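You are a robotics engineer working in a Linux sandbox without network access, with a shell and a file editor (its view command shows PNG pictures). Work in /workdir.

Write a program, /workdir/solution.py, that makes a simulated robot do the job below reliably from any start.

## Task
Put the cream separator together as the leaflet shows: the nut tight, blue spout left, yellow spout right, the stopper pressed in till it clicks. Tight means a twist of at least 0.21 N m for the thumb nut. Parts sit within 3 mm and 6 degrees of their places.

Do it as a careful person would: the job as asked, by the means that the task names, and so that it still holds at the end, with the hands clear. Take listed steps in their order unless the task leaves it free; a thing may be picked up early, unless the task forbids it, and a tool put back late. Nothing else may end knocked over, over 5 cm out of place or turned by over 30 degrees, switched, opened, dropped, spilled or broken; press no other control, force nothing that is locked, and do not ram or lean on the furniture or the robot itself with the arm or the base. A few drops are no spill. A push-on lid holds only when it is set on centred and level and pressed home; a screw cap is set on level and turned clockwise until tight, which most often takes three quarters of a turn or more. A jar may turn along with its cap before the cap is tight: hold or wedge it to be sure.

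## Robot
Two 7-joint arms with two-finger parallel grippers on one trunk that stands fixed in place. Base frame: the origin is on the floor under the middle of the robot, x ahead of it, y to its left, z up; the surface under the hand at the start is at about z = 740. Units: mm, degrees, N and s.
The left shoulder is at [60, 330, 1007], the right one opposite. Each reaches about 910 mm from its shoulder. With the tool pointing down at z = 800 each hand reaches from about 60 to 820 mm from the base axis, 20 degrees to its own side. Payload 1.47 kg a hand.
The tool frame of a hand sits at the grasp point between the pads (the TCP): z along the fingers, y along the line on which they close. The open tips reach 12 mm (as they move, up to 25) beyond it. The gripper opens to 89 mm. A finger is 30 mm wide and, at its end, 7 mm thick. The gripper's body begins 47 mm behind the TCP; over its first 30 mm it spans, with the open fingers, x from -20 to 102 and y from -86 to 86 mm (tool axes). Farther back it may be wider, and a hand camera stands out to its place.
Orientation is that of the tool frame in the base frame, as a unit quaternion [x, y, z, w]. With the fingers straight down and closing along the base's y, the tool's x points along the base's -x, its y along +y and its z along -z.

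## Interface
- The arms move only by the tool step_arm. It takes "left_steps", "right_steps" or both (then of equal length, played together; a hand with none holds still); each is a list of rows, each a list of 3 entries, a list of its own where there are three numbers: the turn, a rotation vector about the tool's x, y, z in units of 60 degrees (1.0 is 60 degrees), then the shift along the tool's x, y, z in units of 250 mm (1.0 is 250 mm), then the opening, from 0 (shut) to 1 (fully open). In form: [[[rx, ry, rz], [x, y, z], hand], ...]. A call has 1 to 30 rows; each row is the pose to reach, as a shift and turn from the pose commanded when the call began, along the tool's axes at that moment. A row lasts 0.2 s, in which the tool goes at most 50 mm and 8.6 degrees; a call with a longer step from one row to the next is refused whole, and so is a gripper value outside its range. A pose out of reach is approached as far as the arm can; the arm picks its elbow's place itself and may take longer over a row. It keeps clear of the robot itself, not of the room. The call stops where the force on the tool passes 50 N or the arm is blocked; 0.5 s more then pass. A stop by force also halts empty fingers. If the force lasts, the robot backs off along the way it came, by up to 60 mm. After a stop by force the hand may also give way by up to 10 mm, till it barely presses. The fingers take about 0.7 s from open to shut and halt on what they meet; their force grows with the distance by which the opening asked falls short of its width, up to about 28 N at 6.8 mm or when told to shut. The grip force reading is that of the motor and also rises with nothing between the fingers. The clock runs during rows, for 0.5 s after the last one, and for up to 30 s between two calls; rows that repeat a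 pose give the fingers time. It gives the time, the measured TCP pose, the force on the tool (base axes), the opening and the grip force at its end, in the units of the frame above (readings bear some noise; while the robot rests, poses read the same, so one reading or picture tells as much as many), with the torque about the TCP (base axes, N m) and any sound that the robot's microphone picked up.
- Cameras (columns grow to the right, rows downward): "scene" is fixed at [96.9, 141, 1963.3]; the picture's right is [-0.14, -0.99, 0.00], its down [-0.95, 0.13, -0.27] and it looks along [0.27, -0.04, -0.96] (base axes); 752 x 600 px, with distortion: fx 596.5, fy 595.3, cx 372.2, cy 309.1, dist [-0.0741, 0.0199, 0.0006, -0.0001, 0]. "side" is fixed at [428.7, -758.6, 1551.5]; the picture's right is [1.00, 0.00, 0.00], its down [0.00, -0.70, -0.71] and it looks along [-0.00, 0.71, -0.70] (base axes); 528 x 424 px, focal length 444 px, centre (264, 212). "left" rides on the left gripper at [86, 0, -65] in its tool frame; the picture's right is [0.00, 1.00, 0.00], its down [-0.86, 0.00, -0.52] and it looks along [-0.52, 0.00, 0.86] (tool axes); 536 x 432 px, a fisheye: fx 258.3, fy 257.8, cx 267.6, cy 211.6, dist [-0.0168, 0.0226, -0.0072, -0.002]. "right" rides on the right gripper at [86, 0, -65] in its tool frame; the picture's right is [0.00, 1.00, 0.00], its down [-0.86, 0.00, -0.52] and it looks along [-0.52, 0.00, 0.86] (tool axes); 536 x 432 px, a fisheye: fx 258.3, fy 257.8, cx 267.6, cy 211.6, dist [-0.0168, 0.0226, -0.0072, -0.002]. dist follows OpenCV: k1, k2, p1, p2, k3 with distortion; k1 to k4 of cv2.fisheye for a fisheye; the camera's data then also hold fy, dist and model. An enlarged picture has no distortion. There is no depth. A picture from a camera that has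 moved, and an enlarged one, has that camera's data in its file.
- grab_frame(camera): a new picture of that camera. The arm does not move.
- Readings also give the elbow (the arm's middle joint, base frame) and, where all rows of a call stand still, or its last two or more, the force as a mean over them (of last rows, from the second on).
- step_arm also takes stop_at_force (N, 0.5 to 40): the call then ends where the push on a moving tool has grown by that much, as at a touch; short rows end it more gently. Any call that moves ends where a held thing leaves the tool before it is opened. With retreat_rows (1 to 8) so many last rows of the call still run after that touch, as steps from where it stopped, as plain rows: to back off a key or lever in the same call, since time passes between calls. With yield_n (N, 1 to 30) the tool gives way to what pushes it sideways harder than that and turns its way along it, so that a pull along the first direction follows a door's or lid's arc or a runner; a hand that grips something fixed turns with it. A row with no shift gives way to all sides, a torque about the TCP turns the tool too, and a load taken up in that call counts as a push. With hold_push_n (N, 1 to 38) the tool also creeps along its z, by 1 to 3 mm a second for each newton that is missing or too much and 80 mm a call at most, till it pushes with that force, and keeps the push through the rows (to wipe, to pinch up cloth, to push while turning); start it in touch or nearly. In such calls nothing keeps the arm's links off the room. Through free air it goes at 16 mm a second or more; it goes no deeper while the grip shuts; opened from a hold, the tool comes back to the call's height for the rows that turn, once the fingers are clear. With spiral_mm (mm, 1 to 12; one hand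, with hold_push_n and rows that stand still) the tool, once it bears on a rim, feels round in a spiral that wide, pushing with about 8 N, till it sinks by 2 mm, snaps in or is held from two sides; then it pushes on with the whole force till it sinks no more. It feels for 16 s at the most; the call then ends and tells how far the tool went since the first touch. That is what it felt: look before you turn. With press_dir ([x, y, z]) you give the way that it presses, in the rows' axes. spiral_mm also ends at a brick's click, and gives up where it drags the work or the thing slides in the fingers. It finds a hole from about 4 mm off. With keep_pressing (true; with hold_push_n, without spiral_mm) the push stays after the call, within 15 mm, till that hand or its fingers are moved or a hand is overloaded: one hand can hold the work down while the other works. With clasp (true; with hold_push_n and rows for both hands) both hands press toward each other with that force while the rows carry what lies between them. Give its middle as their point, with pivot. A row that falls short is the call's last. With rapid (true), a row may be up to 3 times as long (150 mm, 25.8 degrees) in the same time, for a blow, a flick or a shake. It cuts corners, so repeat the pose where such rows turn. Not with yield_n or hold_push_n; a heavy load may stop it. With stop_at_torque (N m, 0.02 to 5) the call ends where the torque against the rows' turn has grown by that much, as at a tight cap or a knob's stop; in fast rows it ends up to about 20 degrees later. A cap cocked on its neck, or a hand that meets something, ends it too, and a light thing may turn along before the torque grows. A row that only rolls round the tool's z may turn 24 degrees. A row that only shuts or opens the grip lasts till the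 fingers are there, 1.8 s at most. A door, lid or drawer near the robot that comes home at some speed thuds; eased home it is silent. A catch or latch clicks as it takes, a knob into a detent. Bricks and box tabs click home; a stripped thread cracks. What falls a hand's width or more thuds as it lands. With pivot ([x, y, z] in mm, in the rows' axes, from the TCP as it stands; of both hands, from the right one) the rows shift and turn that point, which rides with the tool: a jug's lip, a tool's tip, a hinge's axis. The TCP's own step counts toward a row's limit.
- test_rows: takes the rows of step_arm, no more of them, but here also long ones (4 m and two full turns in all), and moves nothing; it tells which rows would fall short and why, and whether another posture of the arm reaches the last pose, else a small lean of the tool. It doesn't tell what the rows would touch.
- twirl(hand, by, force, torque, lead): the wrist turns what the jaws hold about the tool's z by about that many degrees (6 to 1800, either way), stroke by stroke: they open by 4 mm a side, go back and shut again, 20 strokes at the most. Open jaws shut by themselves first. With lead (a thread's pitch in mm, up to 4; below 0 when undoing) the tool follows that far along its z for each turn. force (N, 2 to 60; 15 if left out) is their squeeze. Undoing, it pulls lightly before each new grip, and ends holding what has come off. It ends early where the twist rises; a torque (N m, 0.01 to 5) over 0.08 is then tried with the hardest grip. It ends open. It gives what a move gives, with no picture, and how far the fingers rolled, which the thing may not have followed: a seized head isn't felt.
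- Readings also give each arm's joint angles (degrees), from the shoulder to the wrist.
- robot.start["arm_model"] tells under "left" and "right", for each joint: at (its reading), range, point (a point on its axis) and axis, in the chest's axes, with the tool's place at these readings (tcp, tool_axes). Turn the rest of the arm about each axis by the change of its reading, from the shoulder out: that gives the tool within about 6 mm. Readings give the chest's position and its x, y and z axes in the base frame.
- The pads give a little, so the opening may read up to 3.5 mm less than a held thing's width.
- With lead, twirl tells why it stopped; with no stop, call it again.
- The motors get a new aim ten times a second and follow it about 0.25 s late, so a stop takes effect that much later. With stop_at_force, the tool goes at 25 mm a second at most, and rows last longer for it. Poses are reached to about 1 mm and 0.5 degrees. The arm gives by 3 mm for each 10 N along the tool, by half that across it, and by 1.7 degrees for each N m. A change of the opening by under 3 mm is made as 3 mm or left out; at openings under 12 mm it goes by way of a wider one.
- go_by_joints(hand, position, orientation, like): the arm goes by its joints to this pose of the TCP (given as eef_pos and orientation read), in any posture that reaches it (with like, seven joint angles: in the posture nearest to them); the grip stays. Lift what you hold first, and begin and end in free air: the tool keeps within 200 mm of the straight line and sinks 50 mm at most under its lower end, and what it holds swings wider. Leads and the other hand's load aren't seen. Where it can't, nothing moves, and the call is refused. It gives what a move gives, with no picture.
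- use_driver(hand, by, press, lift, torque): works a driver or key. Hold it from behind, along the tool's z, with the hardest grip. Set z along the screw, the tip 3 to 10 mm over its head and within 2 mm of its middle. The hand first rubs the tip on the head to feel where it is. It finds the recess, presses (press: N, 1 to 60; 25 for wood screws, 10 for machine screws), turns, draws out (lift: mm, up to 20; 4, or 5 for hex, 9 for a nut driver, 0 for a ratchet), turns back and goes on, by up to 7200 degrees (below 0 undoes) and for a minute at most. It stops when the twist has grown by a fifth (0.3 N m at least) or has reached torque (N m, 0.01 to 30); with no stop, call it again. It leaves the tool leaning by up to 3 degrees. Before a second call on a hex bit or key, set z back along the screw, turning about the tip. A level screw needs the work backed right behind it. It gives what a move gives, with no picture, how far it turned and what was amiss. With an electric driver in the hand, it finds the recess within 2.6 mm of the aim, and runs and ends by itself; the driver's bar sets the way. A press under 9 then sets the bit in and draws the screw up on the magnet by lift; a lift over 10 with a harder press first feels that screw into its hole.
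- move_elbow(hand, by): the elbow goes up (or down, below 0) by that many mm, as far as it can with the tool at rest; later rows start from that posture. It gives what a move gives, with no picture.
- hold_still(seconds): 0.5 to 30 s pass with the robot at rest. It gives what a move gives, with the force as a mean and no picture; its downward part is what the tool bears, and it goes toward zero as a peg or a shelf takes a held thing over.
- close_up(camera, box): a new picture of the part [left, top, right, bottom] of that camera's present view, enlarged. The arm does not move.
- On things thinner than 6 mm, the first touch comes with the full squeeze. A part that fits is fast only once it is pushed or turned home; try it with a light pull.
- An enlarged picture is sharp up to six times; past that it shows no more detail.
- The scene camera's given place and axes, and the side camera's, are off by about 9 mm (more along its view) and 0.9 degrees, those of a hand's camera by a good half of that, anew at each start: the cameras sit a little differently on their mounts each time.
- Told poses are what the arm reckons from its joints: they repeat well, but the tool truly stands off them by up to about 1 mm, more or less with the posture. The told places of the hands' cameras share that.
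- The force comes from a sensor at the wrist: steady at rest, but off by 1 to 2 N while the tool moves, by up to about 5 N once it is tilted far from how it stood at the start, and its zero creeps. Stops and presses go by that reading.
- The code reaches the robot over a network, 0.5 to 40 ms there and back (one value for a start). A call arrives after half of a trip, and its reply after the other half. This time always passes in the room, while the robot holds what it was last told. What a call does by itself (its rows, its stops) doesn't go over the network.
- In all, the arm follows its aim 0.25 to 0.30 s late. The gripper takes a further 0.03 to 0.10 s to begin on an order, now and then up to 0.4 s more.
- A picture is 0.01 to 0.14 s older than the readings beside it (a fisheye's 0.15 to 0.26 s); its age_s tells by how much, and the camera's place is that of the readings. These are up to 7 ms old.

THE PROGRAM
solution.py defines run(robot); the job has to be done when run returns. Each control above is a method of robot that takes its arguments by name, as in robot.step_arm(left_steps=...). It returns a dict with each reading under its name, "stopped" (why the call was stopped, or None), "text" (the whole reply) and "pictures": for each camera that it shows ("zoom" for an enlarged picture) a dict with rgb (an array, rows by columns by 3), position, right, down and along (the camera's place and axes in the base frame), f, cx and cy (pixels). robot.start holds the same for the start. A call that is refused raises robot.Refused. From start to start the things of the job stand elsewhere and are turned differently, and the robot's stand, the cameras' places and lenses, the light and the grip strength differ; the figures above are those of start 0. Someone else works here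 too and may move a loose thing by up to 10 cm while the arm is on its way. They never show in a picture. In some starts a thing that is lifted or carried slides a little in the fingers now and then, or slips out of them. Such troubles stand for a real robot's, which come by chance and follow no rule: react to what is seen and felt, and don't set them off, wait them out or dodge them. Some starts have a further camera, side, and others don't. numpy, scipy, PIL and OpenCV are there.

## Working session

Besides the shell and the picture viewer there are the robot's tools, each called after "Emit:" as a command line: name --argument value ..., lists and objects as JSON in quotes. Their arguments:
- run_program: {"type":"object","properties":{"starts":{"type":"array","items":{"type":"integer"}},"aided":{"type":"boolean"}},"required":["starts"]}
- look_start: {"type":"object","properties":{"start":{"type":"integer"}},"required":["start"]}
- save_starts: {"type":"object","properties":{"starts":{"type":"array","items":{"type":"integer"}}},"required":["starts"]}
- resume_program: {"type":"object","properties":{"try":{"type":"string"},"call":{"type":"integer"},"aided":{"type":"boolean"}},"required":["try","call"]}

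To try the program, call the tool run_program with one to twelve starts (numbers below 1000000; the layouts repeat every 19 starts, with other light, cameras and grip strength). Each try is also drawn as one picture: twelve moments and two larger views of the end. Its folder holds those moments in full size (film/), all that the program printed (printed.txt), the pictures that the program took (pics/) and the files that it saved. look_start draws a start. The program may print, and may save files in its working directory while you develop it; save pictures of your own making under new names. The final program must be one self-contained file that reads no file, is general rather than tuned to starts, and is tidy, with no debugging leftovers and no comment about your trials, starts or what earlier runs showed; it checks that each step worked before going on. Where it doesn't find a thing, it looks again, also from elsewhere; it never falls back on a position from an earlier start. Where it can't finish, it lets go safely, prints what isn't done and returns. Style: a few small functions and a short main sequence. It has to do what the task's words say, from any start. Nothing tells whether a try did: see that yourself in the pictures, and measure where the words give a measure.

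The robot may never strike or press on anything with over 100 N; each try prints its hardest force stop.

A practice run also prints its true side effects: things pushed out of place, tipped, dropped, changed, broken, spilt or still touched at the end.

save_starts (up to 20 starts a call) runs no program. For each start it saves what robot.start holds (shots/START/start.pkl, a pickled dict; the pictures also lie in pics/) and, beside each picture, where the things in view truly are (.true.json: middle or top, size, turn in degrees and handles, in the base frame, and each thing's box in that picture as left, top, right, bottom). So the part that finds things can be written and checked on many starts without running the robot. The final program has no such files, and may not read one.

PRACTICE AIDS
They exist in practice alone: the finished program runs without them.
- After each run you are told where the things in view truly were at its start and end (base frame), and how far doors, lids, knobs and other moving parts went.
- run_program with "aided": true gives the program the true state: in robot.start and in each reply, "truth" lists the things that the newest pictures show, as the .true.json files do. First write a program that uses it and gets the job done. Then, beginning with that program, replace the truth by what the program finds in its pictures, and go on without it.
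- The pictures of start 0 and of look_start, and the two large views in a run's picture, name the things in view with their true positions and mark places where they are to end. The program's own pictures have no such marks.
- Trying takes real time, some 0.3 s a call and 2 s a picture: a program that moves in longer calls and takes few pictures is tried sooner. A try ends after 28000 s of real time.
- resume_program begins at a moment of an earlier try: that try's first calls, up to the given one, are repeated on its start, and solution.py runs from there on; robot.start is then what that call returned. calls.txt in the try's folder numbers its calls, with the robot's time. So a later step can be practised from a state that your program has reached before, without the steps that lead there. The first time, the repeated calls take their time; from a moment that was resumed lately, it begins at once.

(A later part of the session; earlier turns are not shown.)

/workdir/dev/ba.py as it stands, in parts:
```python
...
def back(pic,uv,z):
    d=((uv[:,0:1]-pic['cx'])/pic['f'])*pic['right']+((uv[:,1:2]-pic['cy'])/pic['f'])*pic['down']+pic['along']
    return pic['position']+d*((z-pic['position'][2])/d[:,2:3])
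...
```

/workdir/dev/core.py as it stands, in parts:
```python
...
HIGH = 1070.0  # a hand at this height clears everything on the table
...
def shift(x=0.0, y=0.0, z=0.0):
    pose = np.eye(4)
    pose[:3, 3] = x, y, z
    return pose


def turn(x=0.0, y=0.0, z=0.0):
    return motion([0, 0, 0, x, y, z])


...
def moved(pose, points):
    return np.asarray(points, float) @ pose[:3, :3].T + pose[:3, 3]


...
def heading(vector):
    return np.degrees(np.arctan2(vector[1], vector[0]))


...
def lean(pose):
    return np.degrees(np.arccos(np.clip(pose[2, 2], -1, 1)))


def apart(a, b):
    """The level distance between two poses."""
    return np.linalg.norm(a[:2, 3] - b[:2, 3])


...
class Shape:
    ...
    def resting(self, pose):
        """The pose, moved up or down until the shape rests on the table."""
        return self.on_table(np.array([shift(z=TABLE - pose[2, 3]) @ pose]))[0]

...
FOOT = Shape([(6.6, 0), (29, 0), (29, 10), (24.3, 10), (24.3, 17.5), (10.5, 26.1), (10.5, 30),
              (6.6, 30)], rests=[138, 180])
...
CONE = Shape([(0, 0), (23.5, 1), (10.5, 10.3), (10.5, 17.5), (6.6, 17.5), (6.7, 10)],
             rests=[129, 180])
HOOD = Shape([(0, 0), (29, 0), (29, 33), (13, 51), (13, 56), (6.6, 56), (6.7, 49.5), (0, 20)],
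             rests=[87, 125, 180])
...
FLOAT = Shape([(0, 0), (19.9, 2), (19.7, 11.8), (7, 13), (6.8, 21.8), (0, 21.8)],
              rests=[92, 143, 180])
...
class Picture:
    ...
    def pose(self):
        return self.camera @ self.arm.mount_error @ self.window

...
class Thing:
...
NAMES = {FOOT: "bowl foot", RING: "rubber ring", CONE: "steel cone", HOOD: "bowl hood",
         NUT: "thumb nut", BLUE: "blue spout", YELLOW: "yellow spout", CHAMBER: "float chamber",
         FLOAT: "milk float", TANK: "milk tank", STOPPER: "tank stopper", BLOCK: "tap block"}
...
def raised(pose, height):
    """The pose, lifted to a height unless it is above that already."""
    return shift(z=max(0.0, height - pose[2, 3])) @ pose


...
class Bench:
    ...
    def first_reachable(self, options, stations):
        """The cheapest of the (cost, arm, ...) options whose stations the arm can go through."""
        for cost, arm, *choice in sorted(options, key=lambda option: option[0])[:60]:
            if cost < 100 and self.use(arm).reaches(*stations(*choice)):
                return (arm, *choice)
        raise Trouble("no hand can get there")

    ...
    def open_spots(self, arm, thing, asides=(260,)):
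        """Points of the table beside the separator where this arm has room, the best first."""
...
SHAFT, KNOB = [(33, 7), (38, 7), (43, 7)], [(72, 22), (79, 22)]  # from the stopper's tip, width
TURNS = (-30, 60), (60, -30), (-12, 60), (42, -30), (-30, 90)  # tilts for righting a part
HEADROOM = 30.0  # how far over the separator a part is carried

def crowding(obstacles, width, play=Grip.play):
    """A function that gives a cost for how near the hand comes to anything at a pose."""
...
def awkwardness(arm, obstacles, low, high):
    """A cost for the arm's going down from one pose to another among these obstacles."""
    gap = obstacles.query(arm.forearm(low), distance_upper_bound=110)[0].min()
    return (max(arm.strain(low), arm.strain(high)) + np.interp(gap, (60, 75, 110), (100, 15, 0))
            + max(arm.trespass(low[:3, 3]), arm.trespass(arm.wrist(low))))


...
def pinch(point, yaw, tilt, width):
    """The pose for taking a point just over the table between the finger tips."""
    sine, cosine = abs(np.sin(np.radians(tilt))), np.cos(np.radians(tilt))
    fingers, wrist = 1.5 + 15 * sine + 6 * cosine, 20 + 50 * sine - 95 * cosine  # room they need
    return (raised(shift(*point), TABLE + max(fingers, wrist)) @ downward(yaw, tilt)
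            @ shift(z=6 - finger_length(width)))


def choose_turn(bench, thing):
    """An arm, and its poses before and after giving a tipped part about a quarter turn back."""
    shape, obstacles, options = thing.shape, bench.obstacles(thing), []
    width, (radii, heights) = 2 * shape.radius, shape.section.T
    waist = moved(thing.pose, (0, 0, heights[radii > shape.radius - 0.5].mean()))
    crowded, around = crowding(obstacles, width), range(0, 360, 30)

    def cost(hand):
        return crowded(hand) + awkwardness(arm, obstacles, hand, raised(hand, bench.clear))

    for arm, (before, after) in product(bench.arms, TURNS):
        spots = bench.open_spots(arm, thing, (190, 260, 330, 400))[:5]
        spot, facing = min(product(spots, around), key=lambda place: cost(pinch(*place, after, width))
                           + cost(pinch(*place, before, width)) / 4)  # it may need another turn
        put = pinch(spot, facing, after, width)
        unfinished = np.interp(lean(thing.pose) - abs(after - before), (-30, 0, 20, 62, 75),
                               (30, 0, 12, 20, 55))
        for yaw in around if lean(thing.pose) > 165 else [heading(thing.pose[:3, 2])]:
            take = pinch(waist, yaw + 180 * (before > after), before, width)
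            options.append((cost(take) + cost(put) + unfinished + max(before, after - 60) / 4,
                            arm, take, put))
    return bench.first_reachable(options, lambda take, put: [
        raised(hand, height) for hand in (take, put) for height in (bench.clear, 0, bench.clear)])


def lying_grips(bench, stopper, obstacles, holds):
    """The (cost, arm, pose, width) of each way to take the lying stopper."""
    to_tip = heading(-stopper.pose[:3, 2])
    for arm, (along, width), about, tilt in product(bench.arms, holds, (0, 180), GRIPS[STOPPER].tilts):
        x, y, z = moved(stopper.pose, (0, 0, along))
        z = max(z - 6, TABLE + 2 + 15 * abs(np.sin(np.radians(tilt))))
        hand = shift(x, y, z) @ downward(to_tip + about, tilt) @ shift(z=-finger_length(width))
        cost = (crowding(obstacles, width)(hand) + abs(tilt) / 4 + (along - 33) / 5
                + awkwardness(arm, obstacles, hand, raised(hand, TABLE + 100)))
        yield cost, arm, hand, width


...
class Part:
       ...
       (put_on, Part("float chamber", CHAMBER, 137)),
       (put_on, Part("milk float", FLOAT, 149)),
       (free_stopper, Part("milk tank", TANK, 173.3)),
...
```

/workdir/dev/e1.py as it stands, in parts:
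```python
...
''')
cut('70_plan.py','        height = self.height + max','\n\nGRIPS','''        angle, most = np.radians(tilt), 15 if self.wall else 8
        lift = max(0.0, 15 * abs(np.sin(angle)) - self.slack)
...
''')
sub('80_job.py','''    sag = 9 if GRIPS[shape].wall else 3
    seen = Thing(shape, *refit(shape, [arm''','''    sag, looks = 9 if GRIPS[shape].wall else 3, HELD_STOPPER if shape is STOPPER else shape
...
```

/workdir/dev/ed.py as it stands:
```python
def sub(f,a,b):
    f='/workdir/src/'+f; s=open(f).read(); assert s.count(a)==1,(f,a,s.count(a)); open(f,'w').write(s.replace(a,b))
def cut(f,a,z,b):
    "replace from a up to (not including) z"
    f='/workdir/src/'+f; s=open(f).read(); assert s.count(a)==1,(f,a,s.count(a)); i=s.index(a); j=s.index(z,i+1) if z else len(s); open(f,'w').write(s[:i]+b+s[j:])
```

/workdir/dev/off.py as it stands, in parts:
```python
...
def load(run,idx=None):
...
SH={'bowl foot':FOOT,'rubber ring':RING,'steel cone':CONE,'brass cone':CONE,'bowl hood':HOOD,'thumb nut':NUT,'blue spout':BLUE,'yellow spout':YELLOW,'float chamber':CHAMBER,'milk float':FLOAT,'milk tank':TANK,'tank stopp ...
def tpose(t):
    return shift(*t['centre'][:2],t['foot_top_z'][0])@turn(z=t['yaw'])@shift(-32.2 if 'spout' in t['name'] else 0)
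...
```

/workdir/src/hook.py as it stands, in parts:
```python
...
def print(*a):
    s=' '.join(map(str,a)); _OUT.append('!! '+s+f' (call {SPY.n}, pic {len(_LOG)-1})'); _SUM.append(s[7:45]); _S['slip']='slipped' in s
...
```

```bash
cd /workdir; cat src/hook.py src/mk.sh dev/tip.py dev/costs.py dev/ed.py dev/sm.py dev/stack.py
```

```text
# ---- dev hook
import pickle as _pk, time as _time, sys as _sys, traceback as _tb, builtins as _b
_LOG=[]; _OUT=[]; _SUM=[]; _S={}
def _f(a,n=1): return '['+' '.join(f'{x:.{n}f}' for x in np.ravel(a))+']'
def print(*a):
    s=' '.join(map(str,a)); _OUT.append('!! '+s+f' (call {SPY.n}, pic {len(_LOG)-1})'); _SUM.append(s[7:45]); _S['slip']='slipped' in s
def _true(th):
    n=NAMES[th.shape].split()[-1] if th.shape is CONE else NAMES[th.shape]
    c=moved(th.pose,(32.2*(th.shape in(BLUE,YELLOW)),0,th.shape.height/2))
    T=[t for t in SPY.truth or [] if n in t['name']]
    if not T: return ''
    t=min(T,key=lambda t:np.linalg.norm(t['centre']-c)); return f" err{_f(c-t['centre'])} lean{lean(th.pose):.0f}/{t['tilt']}"
def dbg(tag,*a,**k):
    if tag=='step': _S['b']=a[1]; _S['part']=a[0].name; s=f'== {a[2]} {a[0].name} call {SPY.n} t {SPY.last["time_s"]:.0f} cpu {_time.process_time():.0f}'
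    elif tag=='survey':
        b=a[0]; _S['b']=b; s='survey '+' '.join(_f(x.base[:2,3])+f'{heading(x.base[:3,0]):.1f}' for x in b.arms)+f' leaf{_f(b.leaflet[:2,3],0)} '+' '.join(f'{t.name[:2]}{t.name[-3:]}{t.evidence:.0f}' for t in b.loose)
    elif tag=='plan': s=f' plan {a[0].side} '+' '.join(f'tw{a[0].twist(p):.0f} tilt{np.degrees(np.arcsin(p[2,0])):.0f} {_f(p[:3,3],0)}' for p in a[1:])
    elif a and isinstance(a[0],Thing):
        piv=a[2] if len(a)>2 else shift(*a[1][:3,3]); d=between(piv,a[0].pose@np.linalg.inv(a[1])@piv)
        s=f' {tag} p{len(_LOG)-1} ev{a[0].evidence:.0f} d{_f(d)}'+_true(a[0])
        _LOG[-1].setdefault('fits',[]).append((NAMES[a[0].shape],a[0].pose,a[1])); _LOG[-1]['tag']=tag+' '+NAMES[a[0].shape]
    else: s=f' {tag} '+' '.join(_f(x) if isinstance(x,np.ndarray) else str(x)[:60] for x in a)
    _OUT.append(s+''.join(f' {x}{y}' for x,y in k.items()))
class _Spy:
    def __init__(s,r): s._r=r; s.start=r.start; s.Refused=r.Refused; s.last=r.start; s.n=0; s.truth=None; s.elbow=0; s.low=2000
    def __getattr__(s,k):
        f=getattr(s._r,k)
        def g(**kw):
            s.n+=1
            r=f(**kw)
            if 'left_eef_pos' in r: s.last=r; s.elbow=max(s.elbow*(s.n>12),r['left_elbow'][1]); s.low=min(s.low,r['left_elbow'][2],r['right_elbow'][2])
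            if k=='step_arm' and 'short' in r['text']: _OUT.append(f'  call {s.n} short: '+r['text'][:200].replace('\n',' '))
            if k=='test_rows' and 'short' in r['text']: _OUT.append('  test: '+r['text'][:150])
            if r.get('heard') or (r['stopped'] and 'as was asked' not in r['stopped'] and k!='twirl'): _OUT.append(f'  call {s.n}: {r.get("heard")} {str(r["stopped"])[:110]}')
            if k=='close_up':
                p=dict(r['pictures']['zoom']); p['rgb']=cv2.imencode('.png',p['rgb'][...,::-1])[1]
                arm=_sys._getframe(1).f_locals['self']; s.truth=r.get('truth')
                if _S.pop('slip',0): _OUT.append('  lies '+' '.join(f"{t['centre']} t{t['tilt']}" for t in s.truth or [] if t['name']==_S['part']))
                _LOG.append(dict(tag=_sys._getframe(2).f_code.co_name,call=s.n,side=kw['camera'],pic=p,truth=r.get('truth'),cal=dict(mount_error=arm.mount_error,wood=arm.wood,base=arm.base),mount=arm.mount,rd={a:b for a,b in s.last.items() if a.startswith(kw['camera'])}))
            return r
        return g
_run=run
def run(robot):
    global SPY
    SPY=_Spy(robot); t=_time.time()
    try: _run(SPY)
    except Exception: _OUT.append(_tb.format_exc()); _SUM.append('CRASH '+_tb.format_exc()[-300:])
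    finally:
        _pk.dump(_LOG,open('log.pkl','wb')); open('dbg.txt','w').write('\n'.join(_OUT)+'\n')
        b=_S.get('b'); _b.print(' | '.join(_SUM),'| base',b and b.base is not None and _f(b.base[:2,3],0),'elbow',round(SPY.elbow),round(SPY.low),'real',round(_time.time()-t))
#!/bin/bash
cd /workdir
if [ "$1" = final ]; then cat src/[0-9]*.py | grep -v '# DEV$' > solution.py; else cat src/[0-9]*.py $1 src/hook.py > solution.py; fi
python -c "import solution" && rm -rf __pycache__ && wc -l solution.py

# ---- dev harness: tips parts over, then recovers them
def run(robot):
    bench = Bench(robot); bench.survey(0); rnd=np.random.default_rng(int(bench.arms[0].lens['rgb'].sum()))
    parts={p.name:p for a,p in JOB if a is put_on}
    for name in ['brass cone','steel cone','thumb nut','steel cone']:
        part=parts[name]; dbg('step', part, bench, 'tip')
        try:
            thing = next(t for t in bench.loose if t.name==part.name)
            arm, hand, spin = choose_grip(bench, thing, part.place(bench.base))
            pick(bench, thing, arm, hand, GRIPS[part.shape].width)
            rel=np.degrees(np.arcsin(hand[2,0]))
            opts=[(0,arm,shift(*spot+(0,0,h))@downward(heading(spot-arm.shoulder)+tw,tl),tl) for spot in bench.open_spots(arm,thing,(190,260,330,400))[:6] for tw in [-90,-60,-30,30,60,90] for tl,h in ((115,190),(100,130),(88,100))]
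            obs=bench.obstacles(thing); cr=crowding(obs,30); opts=[(cr(o[2])+min(30,awkwardness(arm,obs,o[2],o[2]))+rnd.uniform(0,20)+(115-o[3])/2,*o[1:3]) for o in opts]
            _,goal=bench.first_reachable(opts,lambda p:[raised(arm.pose,950),raised(p,950),p])
            spot=goal[:3,3]; arm.travel(goal,950); arm.jaws(min(89,arm.width+25)); arm.move(arm.pose@shift(z=-35),15); arm.rise(950); robot.hold_still(seconds=2)
            arm.opening=89; bench.view(arm,*spot[:2],HIGH)
            dbg('TIPPED',*[(t['centre'],t['tilt']) for t in robot.truth if t['name']==name])
            t=stand_up(bench,part)
            dbg('END',*[(t['centre'],t['tilt']) for t in robot.truth if t['name']==name])
        except (Trouble,StopIteration) as e:
            print('       '+str(e)); arm=bench.active
            with suppress(Trouble): set_down(bench,arm)
"least planning cost of each part in each layout, from the truth"
from off import *
from multiprocessing import Pool
def one(k):
    run=[r for r in sorted(glob.glob('/workdir/runs/0[12]*/log.pkl')) if int(r.split('start')[1].split('/')[0])%19==k and r.split('/')[-2][:3] in('017','019','025','029')][-1]
    L=pickle.load(open(run,'rb')); T={(t['name'],tuple(np.round(np.array(t['centre'])/20))):t for l in L[:15] for t in l['truth'] if t['name'] in SH}
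    b=object.__new__(Bench); b.base=[l['cal']['base'] for l in L if l['cal']['base'] is not None][0]; b.built=[]; b.arms=[]
    for s in('left','right'):
        a=object.__new__(Arm); a.side=s; a.sign=1 if s=='left' else -1; a.shoulder=np.array([60,330.*a.sign,1007]); a.load=None; a.home=shift(300,a.sign*max(330,a.sign*b.base[1,3]+370),HIGH); b.arms.append(a)
    b.arms[1].partner,b.arms[0].partner=b.arms; b.leaflet=b.base@shift(300,300)
    b.loose=[Thing(SH[t['name']],tpose(t),1,t['name']) for t in T.values() if 'stopper' not in t['name']]
    b.first_reachable=lambda o,s:min(o,key=lambda x:x[0]); out=f'{k} by{b.base[1,3]:.0f}'
    for act,p in JOB[:-2]:
        if act is not put_on: continue
        t=next(t for t in b.loose if t.name==p.name); c,a,h,_=choose_grip(b,t,p.place(b.base))
        if c>12: out+=f' | {p.name[-5:]} {c:.0f}{a.side[0]} {t.middle[:2].round()}'
        b.loose.remove(t); t.pose=p.place(b.base); b.built.append(t)
    return out
print('\n'.join(Pool(2).map(one,range(19))))
def sub(f,a,b):
    f='/workdir/src/'+f; s=open(f).read(); assert s.count(a)==1,(f,a,s.count(a)); open(f,'w').write(s.replace(a,b))
def cut(f,a,z,b):
    "replace from a up to (not including) z"
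    f='/workdir/src/'+f; s=open(f).read(); assert s.count(a)==1,(f,a,s.count(a)); i=s.index(a); j=s.index(z,i+1) if z else len(s); open(f,'w').write(s[:i]+b+s[j:])
"compact summary of dbg files: only unusual lines"
import sys,glob,re
for f in sorted(glob.glob(f'/workdir/runs/{sys.argv[1]}/dbg.txt')):
    s=int(re.search(r'start(\d+)',f)[1]); print('#',s,'L',s%19); head=None; prev=''
    for l in open(f).read().splitlines():
        if l[:8]==prev[:8]=='  test: ' or ('short:' in l and 'short:' in prev): continue
        if l.startswith('=='): head=re.sub(r' t \d+ cpu.*|put_on ','',l); prev=''; continue
        odd=not re.match(r'.*sank and bears|survey| (fingers|elbow|spiral|plan|confirm|hover|held|lower|inspect|twirl|press \d|cost)|.*snap None|!! The sep',l)
        m=re.search(r'err\[(.*?)\] lean(\d+)/(\d+)',l)
        if m:
            e=list(map(float,m[1].split())); k=2 if 'ring' in head else 1
            odd|=max(abs(e[0]),abs(e[1]))>2*k or abs(e[2])>3*k or abs(int(m[2])-int(m[3]))>5*k
        odd|=l.startswith(' inspect') and prev.startswith(' inspect')
        odd|=l.startswith(' spiral') and 'nut' not in head
        odd|=l.startswith(' cost') and float(l.split()[1])>25
        if odd:
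            if head and head[0]=='=': print(head); head=' '+head
            if l.startswith(' inspect') and prev.startswith(' inspect') and not podd: print(prev)
            print(l.replace('-0.0','0').replace(' 0.0',' 0')[:170])
        prev=l; podd=odd
"true offsets (axis) and yaw of pans after each step"
import pickle,glob,sys,numpy as np
for f in sorted(sum([glob.glob(f'/workdir/runs/{a}/log.pkl') for a in sys.argv[1:]],[])):
    L=pickle.load(open(f,'rb')); b=np.round([l['cal']['base'] for l in L if l['cal']['base'] is not None][0][:2,3],-1); prev={}; out=''
    for i,l in enumerate(L):
        ch=''
        for t in l['truth'] or []:
            if t['name'] in('blue spout','yellow spout','float chamber','milk tank') and t['centre'][2]<{'b':818,'y':861,'f':900,'m':953}[t['name'][0]] and t['centre'][2]>810:
                y=np.radians(t['yaw']); v=np.r_[np.array(t['centre'][:2])-b-32.2*('spout' in t['name'])*np.array([np.cos(y),np.sin(y)]),t['yaw']]
                if t['name'] in prev and abs(v-prev[t['name']]).max()>1.9: ch+=f" {t['name'][0]}{np.round(v-prev[t['name']]).astype(int)}"; prev[t['name']]=v
                prev.setdefault(t['name'],v)
        if ch: out+=f" |p{i} {l['tag']}:{ch}"
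    print(f.split('/')[-2],out)
```

```bash
cd /workdir; ls runs | tail -14; grep -A60 '== put_on bowl hood' runs/037_start111/dbg.txt | cut -c1-200 | head -70; echo; grep -A40 '== put_on bowl hood' runs/037_start121/dbg.txt | cut -c1-200 | head -45
```

```text
036_start102
036_start104
037_start109
037_start110
037_start111
037_start113
037_start114
037_start115
037_start116
037_start117
037_start118
037_start119
037_start120
037_start121
== put_on bowl hood call 278 t 382 cpu 112
 confirm p56 ev33 d[-0.1 -0.2 0.0 0.0 0.0 0.0] err[-0.2 0.3 0.0] lean0/0
 plan right tw19 tilt0 [412 186 775] tw-1 tilt0 [430 50 848]
 hover p57 ev41 d[0.1 0.4 0.0 0.0 0.0 0.0] err[-0.0 0.7 0.0] lean0/0
  call 300: None stopped in row 7 (right hand): the held thing left the tool; the commanded pose is now the measured one
!! put_on (bowl hood): it slipped out of the fingers (call 300, pic 57)
  lies [535.0, 195.0, 767.0] t124
 elbow left -129 [2.0 -50.0 28.0 158.0 8.0 61.0 56.0] [16.0 -46.0 15.0 158.0 -4.0 61.0 67.0]
 elbow left 182 [54.0 -50.0 -36.0 134.0 -13.0 83.0 -65.0] [12.0 -38.0 -10.0 134.0 10.0 83.0 -89.0]
 elbow left -94 [-29.0 -40.0 22.0 134.0 -2.0 81.0 82.0] [-22.0 -38.0 17.0 134.0 -6.0 82.0 85.0]
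 elbow right -90 [55.0 -31.0 -29.0 127.0 1.0 78.0 -79.0] [44.0 -29.0 -21.0 127.0 6.0 78.0 -83.0]
 elbow right -102 [27.0 -50.0 -16.0 138.0 -12.0 91.0 16.0] [20.0 -49.0 -12.0 138.0 -9.0 90.0 12.0]
 confirm p70 ev24 d[0.3 -0.2 0.2 -0.5 -6.5 -4.4] err[-0.3 0.3 -0.1] lean124/124
 turn left [533.9 201.7 788.1] -62 168 [446.6 368.9 765.1] 137 120
 hover p71 ev33 d[-0.2 -0.3 0.0 0.0 -0.0 0.0] err[-0.5 0.0 -0.1] lean124/124
 elbow left 175 [38.0 -52.0 -41.0 154.0 -42.0 59.0 33.0] [8.0 -41.0 -16.0 156.0 -15.0 48.0 12.0]
 elbow left 94 [35.0 -26.0 -43.0 140.0 -4.0 51.0 -56.0] [27.0 -23.0 -36.0 140.0 1.0 51.0 -60.0]
 elbow left 137 [41.0 -44.0 -30.0 134.0 -5.0 82.0 -74.0] [6.0 -37.0 -6.0 134.0 12.0 84.0 -93.0]
 elbow left -117 [-35.0 -42.0 26.0 134.0 1.0 81.0 78.0] [-15.0 -38.0 12.0 134.0 -9.0 82.0 89.0]
 elbow left 105 [9.0 -47.0 -19.0 136.0 -14.0 90.0 -4.0] [3.0 -46.0 -15.0 136.0 -10.0 89.0 -8.0]
 elbow right -115 [62.0 -35.0 -34.0 128.0 -3.0 78.0 -74.0] [42.0 -29.0 -19.0 127.0 7.0 78.0 -84.0]
 elbow right -93 [25.0 -50.0 -15.0 138.0 -11.0 91.0 15.0] [15.0 -48.0 -9.0 138.0 -7.0 90.0 9.0]
 confirm p84 ev30 d[0.3 -0.1 0.0 -0.0 -0.0 -0.2] err[0.3 -0.4 -0.3] lean125/125
 turn left [419.6 468.3 784.6] 11 138 [507.6 450.3 767.4] -12 150
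 hover p85 ev35 d[0.5 0.6 0.0 0.0 -0.0 0.3] err[0.8 0.2 -0.3] lean125/125
 elbow left 123 [29.0 -36.0 -41.0 148.0 -33.0 49.0 26.0] [14.0 -31.0 -28.0 148.0 -22.0 45.0 17.0]
 elbow left 202 [59.0 -53.0 -39.0 133.0 -16.0 85.0 -61.0] [19.0 -38.0 -15.0 134.0 7.0 82.0 -86.0]
 elbow right -128 [34.0 -52.0 -20.0 137.0 -16.0 93.0 21.0] [13.0 -48.0 -8.0 138.0 -6.0 90.0 8.0]
 confirm p98 ev31 d[0.2 0.2 0.0 0.0 -0.0 -0.0] err[-0.5 0.2 -0.3] lean125/125
 turn left [453.8 445.1 784.6] -14 138 [507.6 450.3 767.4] -12 150
 hover p99 ev35 d[0.2 -0.1 0.0 -0.0 -0.0 0.1] err[-0.3 0.1 -0.3] lean125/125
 elbow left 161 [47.0 -47.0 -33.0 134.0 -9.0 82.0 -69.0] [6.0 -37.0 -6.0 134.0 13.0 83.0 -93.0]
 elbow left -117 [-36.0 -42.0 26.0 134.0 1.0 82.0 78.0] [-15.0 -37.0 12.0 133.0 -9.0 83.0 88.0]
 elbow left 104 [9.0 -47.0 -19.0 136.0 -14.0 90.0 -4.0] [2.0 -46.0 -14.0 136.0 -10.0 89.0 -8.0]
 elbow right -125 [33.0 -52.0 -20.0 138.0 -15.0 92.0 20.0] [12.0 -48.0 -8.0 138.0 -6.0 90.0 7.0]
 confirm p112 ev28 d[0.1 0.0 0.0 0.0 -0.0 -0.0] err[-0.5 0.3 -0.3] lean125/125
 turn left [450.8 446.3 784.6] -26 138 [507.6 450.3 767.4] -12 150
 elbow left 98 [10.0 -33.0 -36.0 166.0 -13.0 3.0 -14.0] [5.0 -32.0 -26.0 166.0 11.0 3.0 -31.0]
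 hover p113 ev32 d[0.3 -0.2 0.0 -0.0 0.0 -0.2] err[-0.1 0.1 -0.3] lean125/125
!! put_on (bowl hood): it does not stand up (call 597, pic 113)
 elbow left 127 [38.0 -43.0 -28.0 134.0 -3.0 82.0 -76.0] [21.0 -39.0 -16.0 134.0 6.0 82.0 -85.0]
 elbow right -121 [33.0 -52.0 -19.0 137.0 -15.0 92.0 20.0] [7.0 -47.0 -4.0 138.0 -4.0 89.0 5.0]
 confirm p126 ev26 d[0.0 -0.2 0.0 -0.0 -0.0 0.2] err[0.1 -0.1 -0.3] lean125/125
 turn left [453.9 435.4 788.2] 137 168 [386.6 368.9 765.1] 139 120
 hover p127 ev36 d[-0.4 0.4 0.0 0.0 0.0 -0.1] err[-0.2 0.2 -0.3] lean125/125
 elbow left 115 [23.0 -38.0 -34.0 149.0 -7.0 55.0 -56.0] [6.0 -33.0 -18.0 149.0 6.0 55.0 -66.0]
 elbow left -116 [-34.0 -51.0 24.0 158.0 5.0 62.0 60.0] [-17.0 -47.0 9.0 158.0 -10.0 62.0 72.0]
 elbow left 138 [42.0 -44.0 -30.0 134.0 -5.0 82.0 -73.0] [7.0 -37.0 -6.0 134.0 12.0 83.0 -92.0]
 elbow left -114 [-35.0 -41.0 26.0 134.0 1.0 82.0 78.0] [-16.0 -37.0 12.0 133.0 -9.0 82.0 88.0]
 elbow left 108 [10.0 -47.0 -19.0 136.0 -14.0 90.0 -4.0] [3.0 -46.0 -15.0 136.0 -11.0 89.0 -8.0]
 elbow right -104 [28.0 -50.0 -17.0 138.0 -13.0 91.0 16.0] [22.0 -49.0 -13.0 138.0 -10.0 90.0 13.0]
 confirm p140 ev27 d[0.2 -0.1 0.0 0.0 -0.0 -0.2] err[-0.6 -0.3 -0.3] lean125/125
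 turn left [364.4 425.0 788.2] 118 168 [386.6 368.9 765.1] 139 120
 hover p141 ev34 d[-0.4 0.4 0.0 0.0 -0.0 0.2] err[-1.1 0.0 -0.3] lean125/125
 elbow left 95 [28.0 -40.0 -22.0 134.0 2.0 82.0 -82.0] [21.0 -39.0 -17.0 134.0 6.0 82.0 -85.0]
 elbow right -117 [63.0 -35.0 -35.0 127.0 -4.0 78.0 -74.0] [44.0 -29.0 -21.0 127.0 6.0 78.0 -84.0]
 elbow right -95 [25.0 -50.0 -15.0 138.0 -11.0 91.0 15.0] [19.0 -49.0 -12.0 138.0 -8.0 90.0 11.0]
 confirm p154 ev26 d[0.2 0.2 0.0 0.0 -0.0 0.1] err[-0.2 0.4 -0.3] lean125/125
 turn left [365.5 421.3 788.2] 101 168 [386.6 368.9 765.1] 139 120
 hover p155 ev34 d[-0.3 0.2 0.0 -0.0 -0.0 0.0] err[-0.5 0.6 -0.3] lean125/125
 elbow left 102 [20.0 -36.0 -30.0 149.0 -4.0 55.0 -58.0] [-8.0 -31.0 -5.0 149.0 14.0 56.0 -73.0]

== put_on bowl hood call 309 t 419 cpu 116
 confirm p61 ev33 d[-0.0 0.0 0.0 0.0 0.0 0.0] err[0.9 0.5 0.0] lean0/0
 plan left tw-3 tilt-15 [342 271 774] tw-3 tilt-15 [482 -51 847]
 hover p62 ev35 d[0.1 -0.5 0.0 0.0 0.0 0.0] err[0.9 -0.0 0.0] lean0/0
  call 330: None stopped in row 6 (left hand): the held thing left the tool; the commanded pose is now the measured one
!! put_on (bowl hood): it slipped out of the fingers (call 330, pic 62)
  lies [420.0, 367.0, 767.0] t125
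 elbow right -102 [8.0 -47.0 -18.0 136.0 -13.0 90.0 -4.0] [3.0 -46.0 -14.0 136.0 -10.0 89.0 -7.0]
 confirm p75 ev31 d[0.1 -0.1 0.0 0.0 0.0 -0.2] err[0.8 1.0 -0.3] lean125/125
 turn left [422.4 368.8 786.5] -150 150 [446.6 269.5 765.1] 146 120
 hover p76 ev29 d[-0.8 -0.9 0.0 0.0 -0.0 0.2] err[0.0 0.1 -0.3] lean125/125
  call 399: thud stopped in row 4 (left hand): the held thing left the tool; the commanded pose is now the measured one
!! put_on (bowl hood): it slipped out of the fingers (call 399, pic 76)
  call 400: thud, thud None
  lies [287.0, 475.0, 27.0] t125
 elbow right -103 [38.0 -35.0 -29.0 129.0 -1.0 79.0 -77.0] [11.0 -30.0 -10.0 129.0 12.0 80.0 -89.0]
!! put_on (bowl hood): it is nowhere to be seen (call 448, pic 87)
 elbow right -102 [38.0 -35.0 -29.0 129.0 -1.0 79.0 -78.0] [5.0 -29.0 -5.0 129.0 14.0 81.0 -92.0]
 confirm p97 ev3 d[-1.3 -0.3 11.9 -9.2 -7.8 -2.6] err[327.1 104.5 755.3] lean79/125
 confirm p99 ev4 d[-3.9 -0.5 0.0 0.0 0.0 -14.9] err[14.8 121.7 739.7] lean125/125
 confirm p101 ev3 d[-9.0 -1.6 0.0 0.0 0.0 -139.4] err[55.1 -93.2 739.7] lean125/125
!! put_on (bowl hood): it is nowhere to be seen (call 510, pic 101)
 elbow right -148 [21.0 -51.0 -25.0 135.0 -19.0 93.0 4.0] [-11.0 -44.0 -6.0 136.0 -4.0 88.0 -15.0]
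 confirm p111 ev4 d[-0.3 0.6 8.7 -14.9 -2.4 -9.2] err[18.5 123.1 748.4] lean110/125
 confirm p113 ev3 d[-9.0 -1.7 0.0 0.0 -0.0 -141.4] err[54.8 -93.4 739.7] lean125/125
!! put_on (bowl hood): it is nowhere to be seen (call 563, pic 113)
 confirm p123 ev5 d[-7.0 4.3 6.2 23.0 -9.9 6.9] err[-54.4 -366.1 745.9] lean150/125
 elbow right -116 [12.0 -48.0 -20.0 136.0 -15.0 90.0 -2.0] [-17.0 -44.0 -3.0 136.0 -2.0 88.0 -19.0]
 confirm p125 ev4 d[0.1 5.6 9.5 -14.5 -3.0 -9.9] err[18.3 127.9 749.2] lean111/125
 confirm p127 ev4 d[-8.8 -3.6 2.8 -5.1 19.5 0.9] err[40.6 -103.5 743.8] lean160/125
!! put_on (bowl hood): it is nowhere to be seen (call 625, pic 127)
 elbow right -95 [7.0 -47.0 -17.0 136.0 -12.0 90.0 -5.0] [-4.0 -45.0 -10.0 136.0 -7.0 88.0 -11.0]
 confirm p137 ev3 d[-1.7 4.7 11.5 -11.0 -8.1 -2.1] err[326.8 108.1 754.9] lean79/125
 confirm p139 ev4 d[-0.5 -2.0 7.7 -10.2 3.5 -8.3] err[17.9 120.4 747.4] lean115/125
 confirm p141 ev4 d[-8.1 -5.3 -3.7 -20.9 -34.0 -60.2] err[26.8 -111.3 739.7] lean125/125
 confirm p143 ev4 d[3.8 -7.4 13.4 -23.0 -0.3 -7.5] err[78.8 -1100.4 753.1] lean102/125
!! put_on (bowl hood): it is nowhere to be seen (call 695, pic 143)
 elbow right -149 [21.0 -51.0 -25.0 136.0 -19.0 92.0 4.0] [-16.0 -44.0 -3.0 137.0 -2.0 87.0 -18.0]
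 confirm p153 ev4 d[1.8 -6.6 3.7 -0.6 -58.3 169.3] err[16.1 156.7 743.4] lean87/125
 confirm p155 ev5 d[1.7 10.0 12.5 -6.3 2.3 -7.3] err[169.2 146.5 752.2] lean130/125
 confirm p157 ev4 d[-9.0 -8.7 -3.7 21.5 -33.7 60.7] err[25.6 -128.3 739.7] lean125/125
```

```bash
cd /workdir; cat dev/off.py; cat dev/x.py | head -40; grep -A200 '== put_on yellow' runs/037_start113/dbg.txt | cut -c1-170 | head -60
```

```text
import sys,glob,pickle,time,types
src=''.join(open(f).read() for f in sorted(glob.glob('/workdir/src/[0-9]*.py')))
open('/workdir/dev/core.py','w').write(src)
from core import *
np.set_printoptions(precision=2,suppress=True,linewidth=190)
class FArm:
    def __init__(s,side):
        s.side=side; s.mount=shift(86,0,-65); s.mount[:3,:3]=np.array([[0,1,0],[-.8554,0,-.518],[-.518,0,.8554]]).T; s.mount_error=np.eye(4)
def load(run,idx=None):
    L=pickle.load(open(glob.glob(f'/workdir/runs/{run}/log.pkl')[0],'rb')); A={s:FArm(s) for s in('left','right')}; P=[]
    for i,l in enumerate(L):
        if l['side'] not in A or (idx is not None and i not in idx): P.append(None); continue
        a=A[l['side']]; d=dict(l['pic']); a.mount=l.get('mount',a.mount); a.heard_snap=False; a.load=None; l.get('rd',{}).update(stopped=None)
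        if 'rd' in l:
            d['rgb']=np.ascontiguousarray(cv2.imdecode(d['rgb'],1)[...,::-1]); Arm.read(a,l['rd'])
        else: a.pose=shift(*l['p']); a.pose[:3,:3]=l['R']; a.width=l['w']
        p=Picture(d,a); p.truth=l['truth']; p.tag=l['tag']; p.hand=a.pose; p.w=a.width; p.fits=l.get('fits',[]); P.append(p)
    for l in L:
        for k,v in l.get('cal',{}).items(): setattr(A[l['side']],k,v)
    return A,P
def draw(p,items,k=1):
    im=cv2.resize(p.rgb,None,fx=k,fy=k,interpolation=cv2.INTER_CUBIC)
    for sh,T in items:
        e=sh.edges(moved(np.linalg.inv(T),p.pose[:3,3])) if isinstance(sh,Shape) else sh
        for u,v in (p.pixels(e[:,:3],T)[0]+.5)*k:
            if 0<=u<im.shape[1]-1 and 0<=v<im.shape[0]-1: im[int(v-.5):int(v+1.5),int(u-.5):int(u+1.5)]=(0,255,0)
    return im
def mont(ims,cols,sz=None):
    ims=[cv2.resize(i,(sz,sz),interpolation=cv2.INTER_AREA) if sz else i for i in ims]
    while len(ims)%cols: ims.append(ims[0]*0)
    cv2.imwrite('/workdir/dev/a.png',np.vstack([np.hstack(ims[k:k+cols]) for k in range(0,len(ims),cols)])[...,::-1])
SH={'bowl foot':FOOT,'rubber ring':RING,'steel cone':CONE,'brass cone':CONE,'bowl hood':HOOD,'thumb nut':NUT,'blue spout':BLUE,'yellow spout':YELLOW,'float chamber':CHAMBER,'milk float':FLOAT,'milk tank':TANK,'tank stopper':STOPPER,'tap block':BLOCK}
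def tpose(t):
    return shift(*t['centre'][:2],t['foot_top_z'][0])@turn(z=t['yaw'])@shift(-32.2 if 'spout' in t['name'] else 0)
def refine(sh,obs,w=1.5):
    "per corner: best (r,h) and strength"
    out=[]
    for r,h in sh.section:
        if r==0: continue
        D=np.array(list(product(np.arange(-w,w+.01,.1),repeat=2))); S=np.zeros(len(D)); n=0
        for p,T in obs:
            e=sh.edges(moved(np.linalg.inv(T),p.pose[:3,3])); e=e[(abs(np.hypot(e[:,0],e[:,1])-r)<1e-3)&(abs(e[:,2]-h)<1e-3)]
            if len(e)<4: continue
            M=np.tile(np.eye(4),(len(D),1,1)); M[:,0,0]=M[:,1,1]=1+D[:,0]/r; M[:,2,3]=D[:,1]
            S+=p.agreement(e,T@M,2).sum(1); n+=len(e)
        if n: k=S.argmax(); out.append(f'({r:g},{h:g}){S[len(D)//2]/n:.1f}>({r+D[k,0]:.1f},{h+D[k,1]:.1f}){S[k]/n:.1f}')
    return ' '.join(out)
def peaks(sh,obs,R,H,n=14):
    from scipy.ndimage import maximum_filter
    Rg,Hg=np.meshgrid(np.arange(*R,.2),np.arange(*H,.2)); M=np.tile(np.eye(4),(Rg.size,1,1)); M[:,0,0]=M[:,1,1]=Rg.ravel()/30; M[:,2,3]=Hg.ravel()
    e=circle(30,0,90); S=0
    for p,T in obs: S=S+np.concatenate([np.maximum(p.agreement(e,T@M[k:k+20000],2)-.6,0).mean(1) for k in range(0,len(M),20000)])/len(obs)
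    S=S.reshape(Rg.shape); pk=sorted(map(tuple,np.argwhere(S==maximum_filter(S,9))),key=lambda k:-S[k])[:n]
    return ' '.join(f'({Rg[k]:.1f},{Hg[k]:.1f}):{S[k]:.2f}' for k in pk)
_inspect=inspect; _once=set(); _choose=choose_grip
def inspect(bench, part, thing):
    ok=_inspect(bench, part, thing)
    if ok and part.name not in _once:
        _once.add(part.name); _once.add(part.name+'2'); return False
    if part.name+'2' in _once:
        _once.remove(part.name+'2'); return False
    return ok
def choose_grip(bench, thing, seat):
    g=GRIPS[thing.shape]; old=g.tilts
    if thing.shape is not RING and apart(thing.pose, bench.base) > 30:
        g.tilts={430: (-22, 22), 480: (15, -15), 530: (33, -22)}[int(round(bench.base[0, 3], -1))]
    try: return _choose(bench, thing, seat)
    finally: g.tilts=old
== put_on yellow spout call 375 t 685 cpu 132
 confirm p75 ev42 d[-0.1 0.1 0.0 0.0 0.0 0.0] err[0.6 -0.0 0.0] lean0/0
 plan right tw-70 tilt0 [660 -269 796] tw99 tilt0 [566 35 891]
 hover p76 ev38 d[0.2 0.1 0.0 0.0 0.0 0.0] err[0.8 0.1 0.0] lean0/0
 held p77 ev40 d[0.2 0.4 -0.9 -5.3 0.0 -0.0] err[0.2 -0.2 0.5] lean5/5 w9.2
 held p78 ev37 d[-0.1 0.2 0.3 -0.0 -0.0 0.0] err[0.3 0.3 0.2] lean0/0 w9.2
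 lower [-0.4 -0.4 1.0]
 inspect p79 ev51 d[-0.9 -0.5 0.4 0.0 0.0 0.0] err[0.3 0.2 0.4] lean0/0
== put_on float chamber call 409 t 738 cpu 142
 confirm p82 ev44 d[0.2 0.2 0.0 0.0 0.0 0.0] err[0.9 0.4 0.0] lean0/0
 plan right tw7 tilt0 [400 -470 790] tw0 tilt0 [555 -44 927]
 hover p83 ev41 d[-0.2 0.1 0.0 0.0 0.0 0.0] err[0.7 0.5 0.0] lean0/0
 held p84 ev31 d[0.3 2.3 -0.6 -4.1 0.2 -0.0] err[0.6 -0.7 0.7] lean4/4 w9.2
 held p85 ev34 d[-0.2 0.4 -0.0 0.0 0.0 -0.0] err[-0.0 -0.3 0.5] lean0/1 w9.2
 lower [0.2 -0.6 1.7]
 inspect p86 ev46 d[0.2 -0.2 0.4 0.0 0.0 0.0] err[0.4 -0.3 0.4] lean0/0
== put_on milk float call 442 t 779 cpu 153
 confirm p89 ev18 d[0.2 0.1 0.0 0.0 0.0 0.0] err[0.2 -0.0 -0.1] lean0/0
 plan left tw13 tilt-8 [510 222 780] tw5 tilt-8 [526 2 929]
 hover p90 ev22 d[-0.2 -0.1 0.0 0.0 0.0 0.0] err[0.0 -0.2 -0.1] lean0/0
 held p91 ev13 d[-0.3 0.1 0.4 -0.0 0.0 -0.0] err[-0.4 0.2 -0.2] lean0/0 w13.6
 lower [0.2 -0.2 0.9]
 inspect p92 ev15 d[-2.1 -0.2 -0.5 0.0 0.0 -0.0] err[0.1 -0.5 -0.6] lean0/0
== free_stopper milk tank call 473 t 820 cpu 158
 confirm p95 ev22 d[-1.0 -2.8 0.0 -0.0 -0.0 0.4] err[0.3 -0.1 0.0] lean88/88
 cost 0.10980473096461661
== put_on milk tank call 485 t 831 cpu 163
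 confirm p98 ev79 d[0.2 0.3 0.0 0.0 0.0 0.0] err[0.3 0.3 0.5] lean0/0
 plan right tw5 tilt0 [576 -521 823] tw2 tilt0 [565 -60 996]
 hover p99 ev61 d[-0.0 0.4 0.0 0.0 0.0 0.0] err[0.3 0.7 0.5] lean0/0
 held p100 ev54 d[-0.7 1.4 0.0 -0.0 -0.0 0.0] err[-0.5 0.7 0.8] lean0/1 w4.8
 lower [0.5 -0.1 0.5]
 inspect p101 ev84 d[0.6 -0.3 0.2 0.0 0.0 0.0] err[-0.3 -0.4 -0.0] lean0/0
== put_on tank stopper call 517 t 874 cpu 170
 confirm p104 ev20 d[-1.1 -3.4 0.0 0.0 0.0 1.1] err[0.1 -0.1 0.0] lean88/88
 cost 0.10963375305935999
 plan left tw-12 tilt0 [710 181 768]
 hover p105 ev25 d[-0.4 -0.6 -0.0 0.0 0.0 0.4] err[-0.2 -0.5 0.0] lean88/88
 held p106 ev18 d[-0.7 0.2 0.7 0.0 0.0 0.0] err[-0.7 0.1 -0.8] lean45/45 w6.8
 held p107 ev26 d[-0.8 0.5 -0.2 0.0 0.0 -0.0] err[0.1 -0.1 0.3] lean0/0 w21.6
 lower [0.0 -0.7 1.5]
 inspect p108 ev30 d[-0.7 -0.6 -0.3 0.0 0.0 0.0] err[-0.5 0.3 -0.9] lean0/0
== press_home tank stopper call 565 t 953 cpu 176
 press 15 [0.7 1.5 1.4] False
  call 570: snap None
 press 26 [-0.3 0.9 0.5] True
 inspect p109 ev30 d[0.1 -0.4 -0.5 0.0 0.0 0.0] err[0.3 0.5 -0.6] lean0/0
!! The separator is put together. (call 577, pic 109)
```

```bash
cd /workdir/dev; cat > /tmp/e.py <<'EOF'
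from ed import *
sub('70_plan.py', '''TURNS = (-30, 60), (60, -30), (-12, 60), (42, -30), (-30, 90)  # tilts for righting a part
''','''TURNS = (-30, 60), (60, -30), (-12, 60), (42, -30), (-30, 90), (0, 0)  # tilts for righting a part
''')
cut('70_plan.py','def choose_turn(','def lying_grips(','''def unfinished(thing, angle):
    """A cost for what is left to do once a tipped part has been turned back by this angle."""
    topples = heading((thing.shape.height, 2.5 * thing.shape.radius))  # the lean that is too much
    if lean(thing.pose) > 165:
        return 55 if angle else 100
    if not angle:  # it is only moved to where there is room for turning it
        return 60
    return np.interp((lean(thing.pose) - angle) / topples, (-0.45, 0, 0.3, 0.9, 1), (30, 0, 12, 20, 100))


def choose_turn(bench, thing):
    """An arm, and its poses before and after giving a tipped part about a quarter turn back."""
    shape, obstacles, options = thing.shape, bench.obstacles(thing), []
    width, (radii, heights) = 2 * shape.radius, shape.section.T
    waist = moved(thing.pose, (0, 0, heights[radii > shape.radius - 0.5].mean()))
    crowded, around = crowding(obstacles, width), range(0, 360, 30)

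    def cost(hand):
        return crowded(hand) + awkwardness(arm, obstacles, hand, raised(hand, bench.clear))

    for arm, (before, after) in product(bench.arms, TURNS):
        spots = bench.open_spots(arm, thing, (190, 260, 330, 400))[:5]
        spot, facing = min(product(spots, around), key=lambda place: cost(pinch(*place, after, width))
                           + cost(pinch(*place, before or -30, width)) / 3)  # for a further turn
        put = pinch(spot, facing, after, width)
        rest = cost(put) + unfinished(thing, abs(after - before)) + max(before, after - 60) / 4
        for yaw in around if lean(thing.pose) > 165 else [heading(thing.pose[:3, 2])]:
            take = pinch(waist, yaw + 180 * (before > after), before, width)
            options.append((cost(take) + rest, arm, take, put))
    return bench.first_reachable(options, lambda take, put: [
        raised(hand, height) for hand in (take, put) for height in (bench.clear, 0, bench.clear)])


''')
sub('80_job.py','''(put_on, Part("milk float", FLOAT, 149)),''','''(put_on, Part("milk float", FLOAT, 149, short=1.5)),''')
EOF
PYTHONPATH=. python /tmp/e.py
cat > turns.py <<'EOF'
"which turn is chosen for tipped parts at random places"
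from off import *
import core
from multiprocessing import Pool
def mk(run):
    L=pickle.load(open(run,'rb')); T={(t['name'],tuple(np.round(np.array(t['centre'])/20))):t for l in L[:15] for t in l['truth'] if t['name'] in SH}
    b=object.__new__(Bench); b.base=[l['cal']['base'] for l in L if l['cal']['base'] is not None][0]; b.built=[]; b.arms=[]
    for s in('left','right'):
        a=object.__new__(Arm); a.side=s; a.sign=1 if s=='left' else -1; a.shoulder=np.array([60,330.*a.sign,1007]); a.load=None; a.home=shift(300,a.sign*max(330,a.sign*b.base[1,3]+370),HIGH); b.arms.append(a)
    b.arms[1].partner,b.arms[0].partner=b.arms; b.leaflet=b.base@shift(300,300)
    b.loose=[Thing(SH[t['name']],tpose(t),1,t['name']) for t in T.values() if 'stopper' not in t['name'] and t['name'] not in('bowl foot','rubber ring','steel cone','brass cone','bowl hood')]
    b.first_reachable=lambda o,s:min(o,key=lambda x:x[0]); return b
def one(a):
    k,run=a; b=mk(run); rnd=np.random.default_rng(k); out=[]
    for sh,tilt in ((HOOD,125),(HOOD,87),(CONE,129),(FOOT,138)):
        while True:
            xy=b.base[:2,3]+(rnd.uniform(-150,200),rnd.uniform(-420,420)); t=Thing(sh,sh.resting(shift(*xy,760)@turn(z=rnd.uniform(0,360))@turn(y=tilt)),1)
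            if b.obstacles(t).query(t.skin)[0].min()>2 and apart(t.pose,b.base)>120: break
        s=f'{NAMES[sh][-4:]}{tilt}:'
        for _ in range(3):
            c,arm,take,put=choose_turn(b,t); s+=f' {c:.0f}{arm.side[0]}({180-lean(take):.0f},{180-lean(put):.0f})'
            t.pose=sh.resting(put@np.linalg.inv(take)@t.pose); s+=f'>{lean(t.pose):.0f}'
            if lean(t.pose)<75 or c>=100: break
        out.append(s)
    return ' | '.join(out)
R=sorted(glob.glob('/workdir/runs/037*/log.pkl'))
print('\n'.join(Pool(2).map(one,list(enumerate(R+R)))))
EOF
time python turns.py
```

```text
real	0m0.477s
user	0m0.564s
sys	0m0.074s
```

```bash
cd /workdir; ls -la runs/037_start110 runs/037_start113; ls runs/*/log.pkl | wc -l; ls runs/*/log.pkl | tail -30; ls shots | head -30; df -h . | tail -1
```

```text
runs/037_start110:
total 1512
drwxr-xr-x   2 agent agent    4096 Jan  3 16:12 .
drwxr-xr-x 145 agent agent    4096 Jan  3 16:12 ..
-rw-r--r--   1 agent agent   13211 Jan  1  1970 calls.txt
-rw-r--r--   1 agent agent    8991 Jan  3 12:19 dbg.txt
-rw-r--r--   1 agent agent 1432299 Jan  1  1970 film.png
-rw-r--r--   1 agent agent      67 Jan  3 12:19 printed.txt
-rw-r--r--   1 agent agent   73120 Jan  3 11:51 solution.py

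runs/037_start113:
total 1644
drwxr-xr-x   2 agent agent    4096 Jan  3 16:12 .
drwxr-xr-x 145 agent agent    4096 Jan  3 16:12 ..
-rw-r--r--   1 agent agent   12216 Jan  1  1970 calls.txt
-rw-r--r--   1 agent agent    7589 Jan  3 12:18 dbg.txt
-rw-r--r--   1 agent agent 1575257 Jan  1  1970 film.png
-rw-r--r--   1 agent agent      65 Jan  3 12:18 printed.txt
-rw-r--r--   1 agent agent   73120 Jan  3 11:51 solution.py
66
runs/018_start33/log.pkl
runs/019_start38/log.pkl
runs/020_start37/log.pkl
runs/020_start38/log.pkl
runs/020_start47/log.pkl
runs/020_start53/log.pkl
runs/021_start37/log.pkl
runs/021_start38/log.pkl
runs/022_start42/log.pkl
runs/022_start50/log.pkl
runs/022_start53/log.pkl
runs/023_start37/log.pkl
runs/023_start42/log.pkl
runs/023_start44/log.pkl
runs/023_start50/log.pkl
runs/024_start42/log.pkl
runs/024_start47/log.pkl
runs/024_start50/log.pkl
runs/025_start58/log.pkl
runs/025_start61/log.pkl
runs/025_start66/log.pkl
runs/029_start69/log.pkl
runs/029_start70/log.pkl
runs/031_start73/log.pkl
runs/033_start103/log.pkl
runs/033_start106/log.pkl
runs/034_start102/log.pkl
runs/034_start106/log.pkl
runs/035_start102/log.pkl
runs/035_start106/log.pkl
0
1
10
11
12
13
14
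15
16
17
18
2
3
4
5
6
7
8
9
/dev/vda        252G  3.1G   79G   4% /
```

```bash
cd /workdir; ls shots/0 shots/0/pics; python - <<'EOF'
import json,glob
d=json.load(open(glob.glob('/workdir/shots/0/pics/*scene*.true.json')[0]))
print(str(d)[:900]); print([t['name'] for t in (d if isinstance(d,list) else d['things'])])
EOF
```

```text
shots/0:
pics
start.pkl

shots/0/pics:
000_left.json
000_left.png
000_left.true.json
000_right.json
000_right.png
000_right.true.json
000_scene.json
000_scene.png
000_scene.true.json
000_side.json
000_side.png
000_side.true.json
{'time_s': 0.0, 'things': [{'name': 'bowl foot', 'centre': [315.0, 180.0, 755.0], 'size': [58.0, 58.0, 30.0], 'yaw': -111.0, 'tilt': 0, 'foot_top_z': [740.0, 770.0], 'box': [327, 363, 355, 391]}, {'name': 'rubber ring', 'centre': [369.0, 333.0, 744.0], 'size': [58.0, 58.0, 8.0], 'yaw': 68.0, 'tilt': 0, 'foot_top_z': [740.0, 748.0], 'box': [253, 349, 280, 376]}, {'name': 'steel cone', 'centre': [432.0, 590.0, 749.0], 'size': [47.0, 47.0, 18.0], 'yaw': -4.0, 'tilt': 0, 'foot_top_z': [740.0, 757.0], 'box': [135, 340, 157, 361]}, {'name': 'steel cone', 'centre': [719.0, 162.0, 749.0], 'size': [47.0, 47.0, 18.0], 'yaw': -12.0, 'tilt': 0, 'foot_top_z': [740.0, 757.0], 'box': [316, 194, 337, 213]}, {'name': 'steel cone', 'centre': [404.0, 441.0, 749.0], 'size': [47.0, 47.0, 18.0], 'yaw': 84.0, 'tilt': 0, 'foot_top_z': [740.0, 757.0], 'box': [204, 349, 226, 364]}, {'name': 'brass cone', 'centre'
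['bowl foot', 'rubber ring', 'steel cone', 'steel cone', 'steel cone', 'brass cone', 'bowl hood', 'blue spout', 'yellow spout', 'float chamber', 'milk float', 'milk tank', 'thumb nut', 'tank stopper', 'tap block']
```

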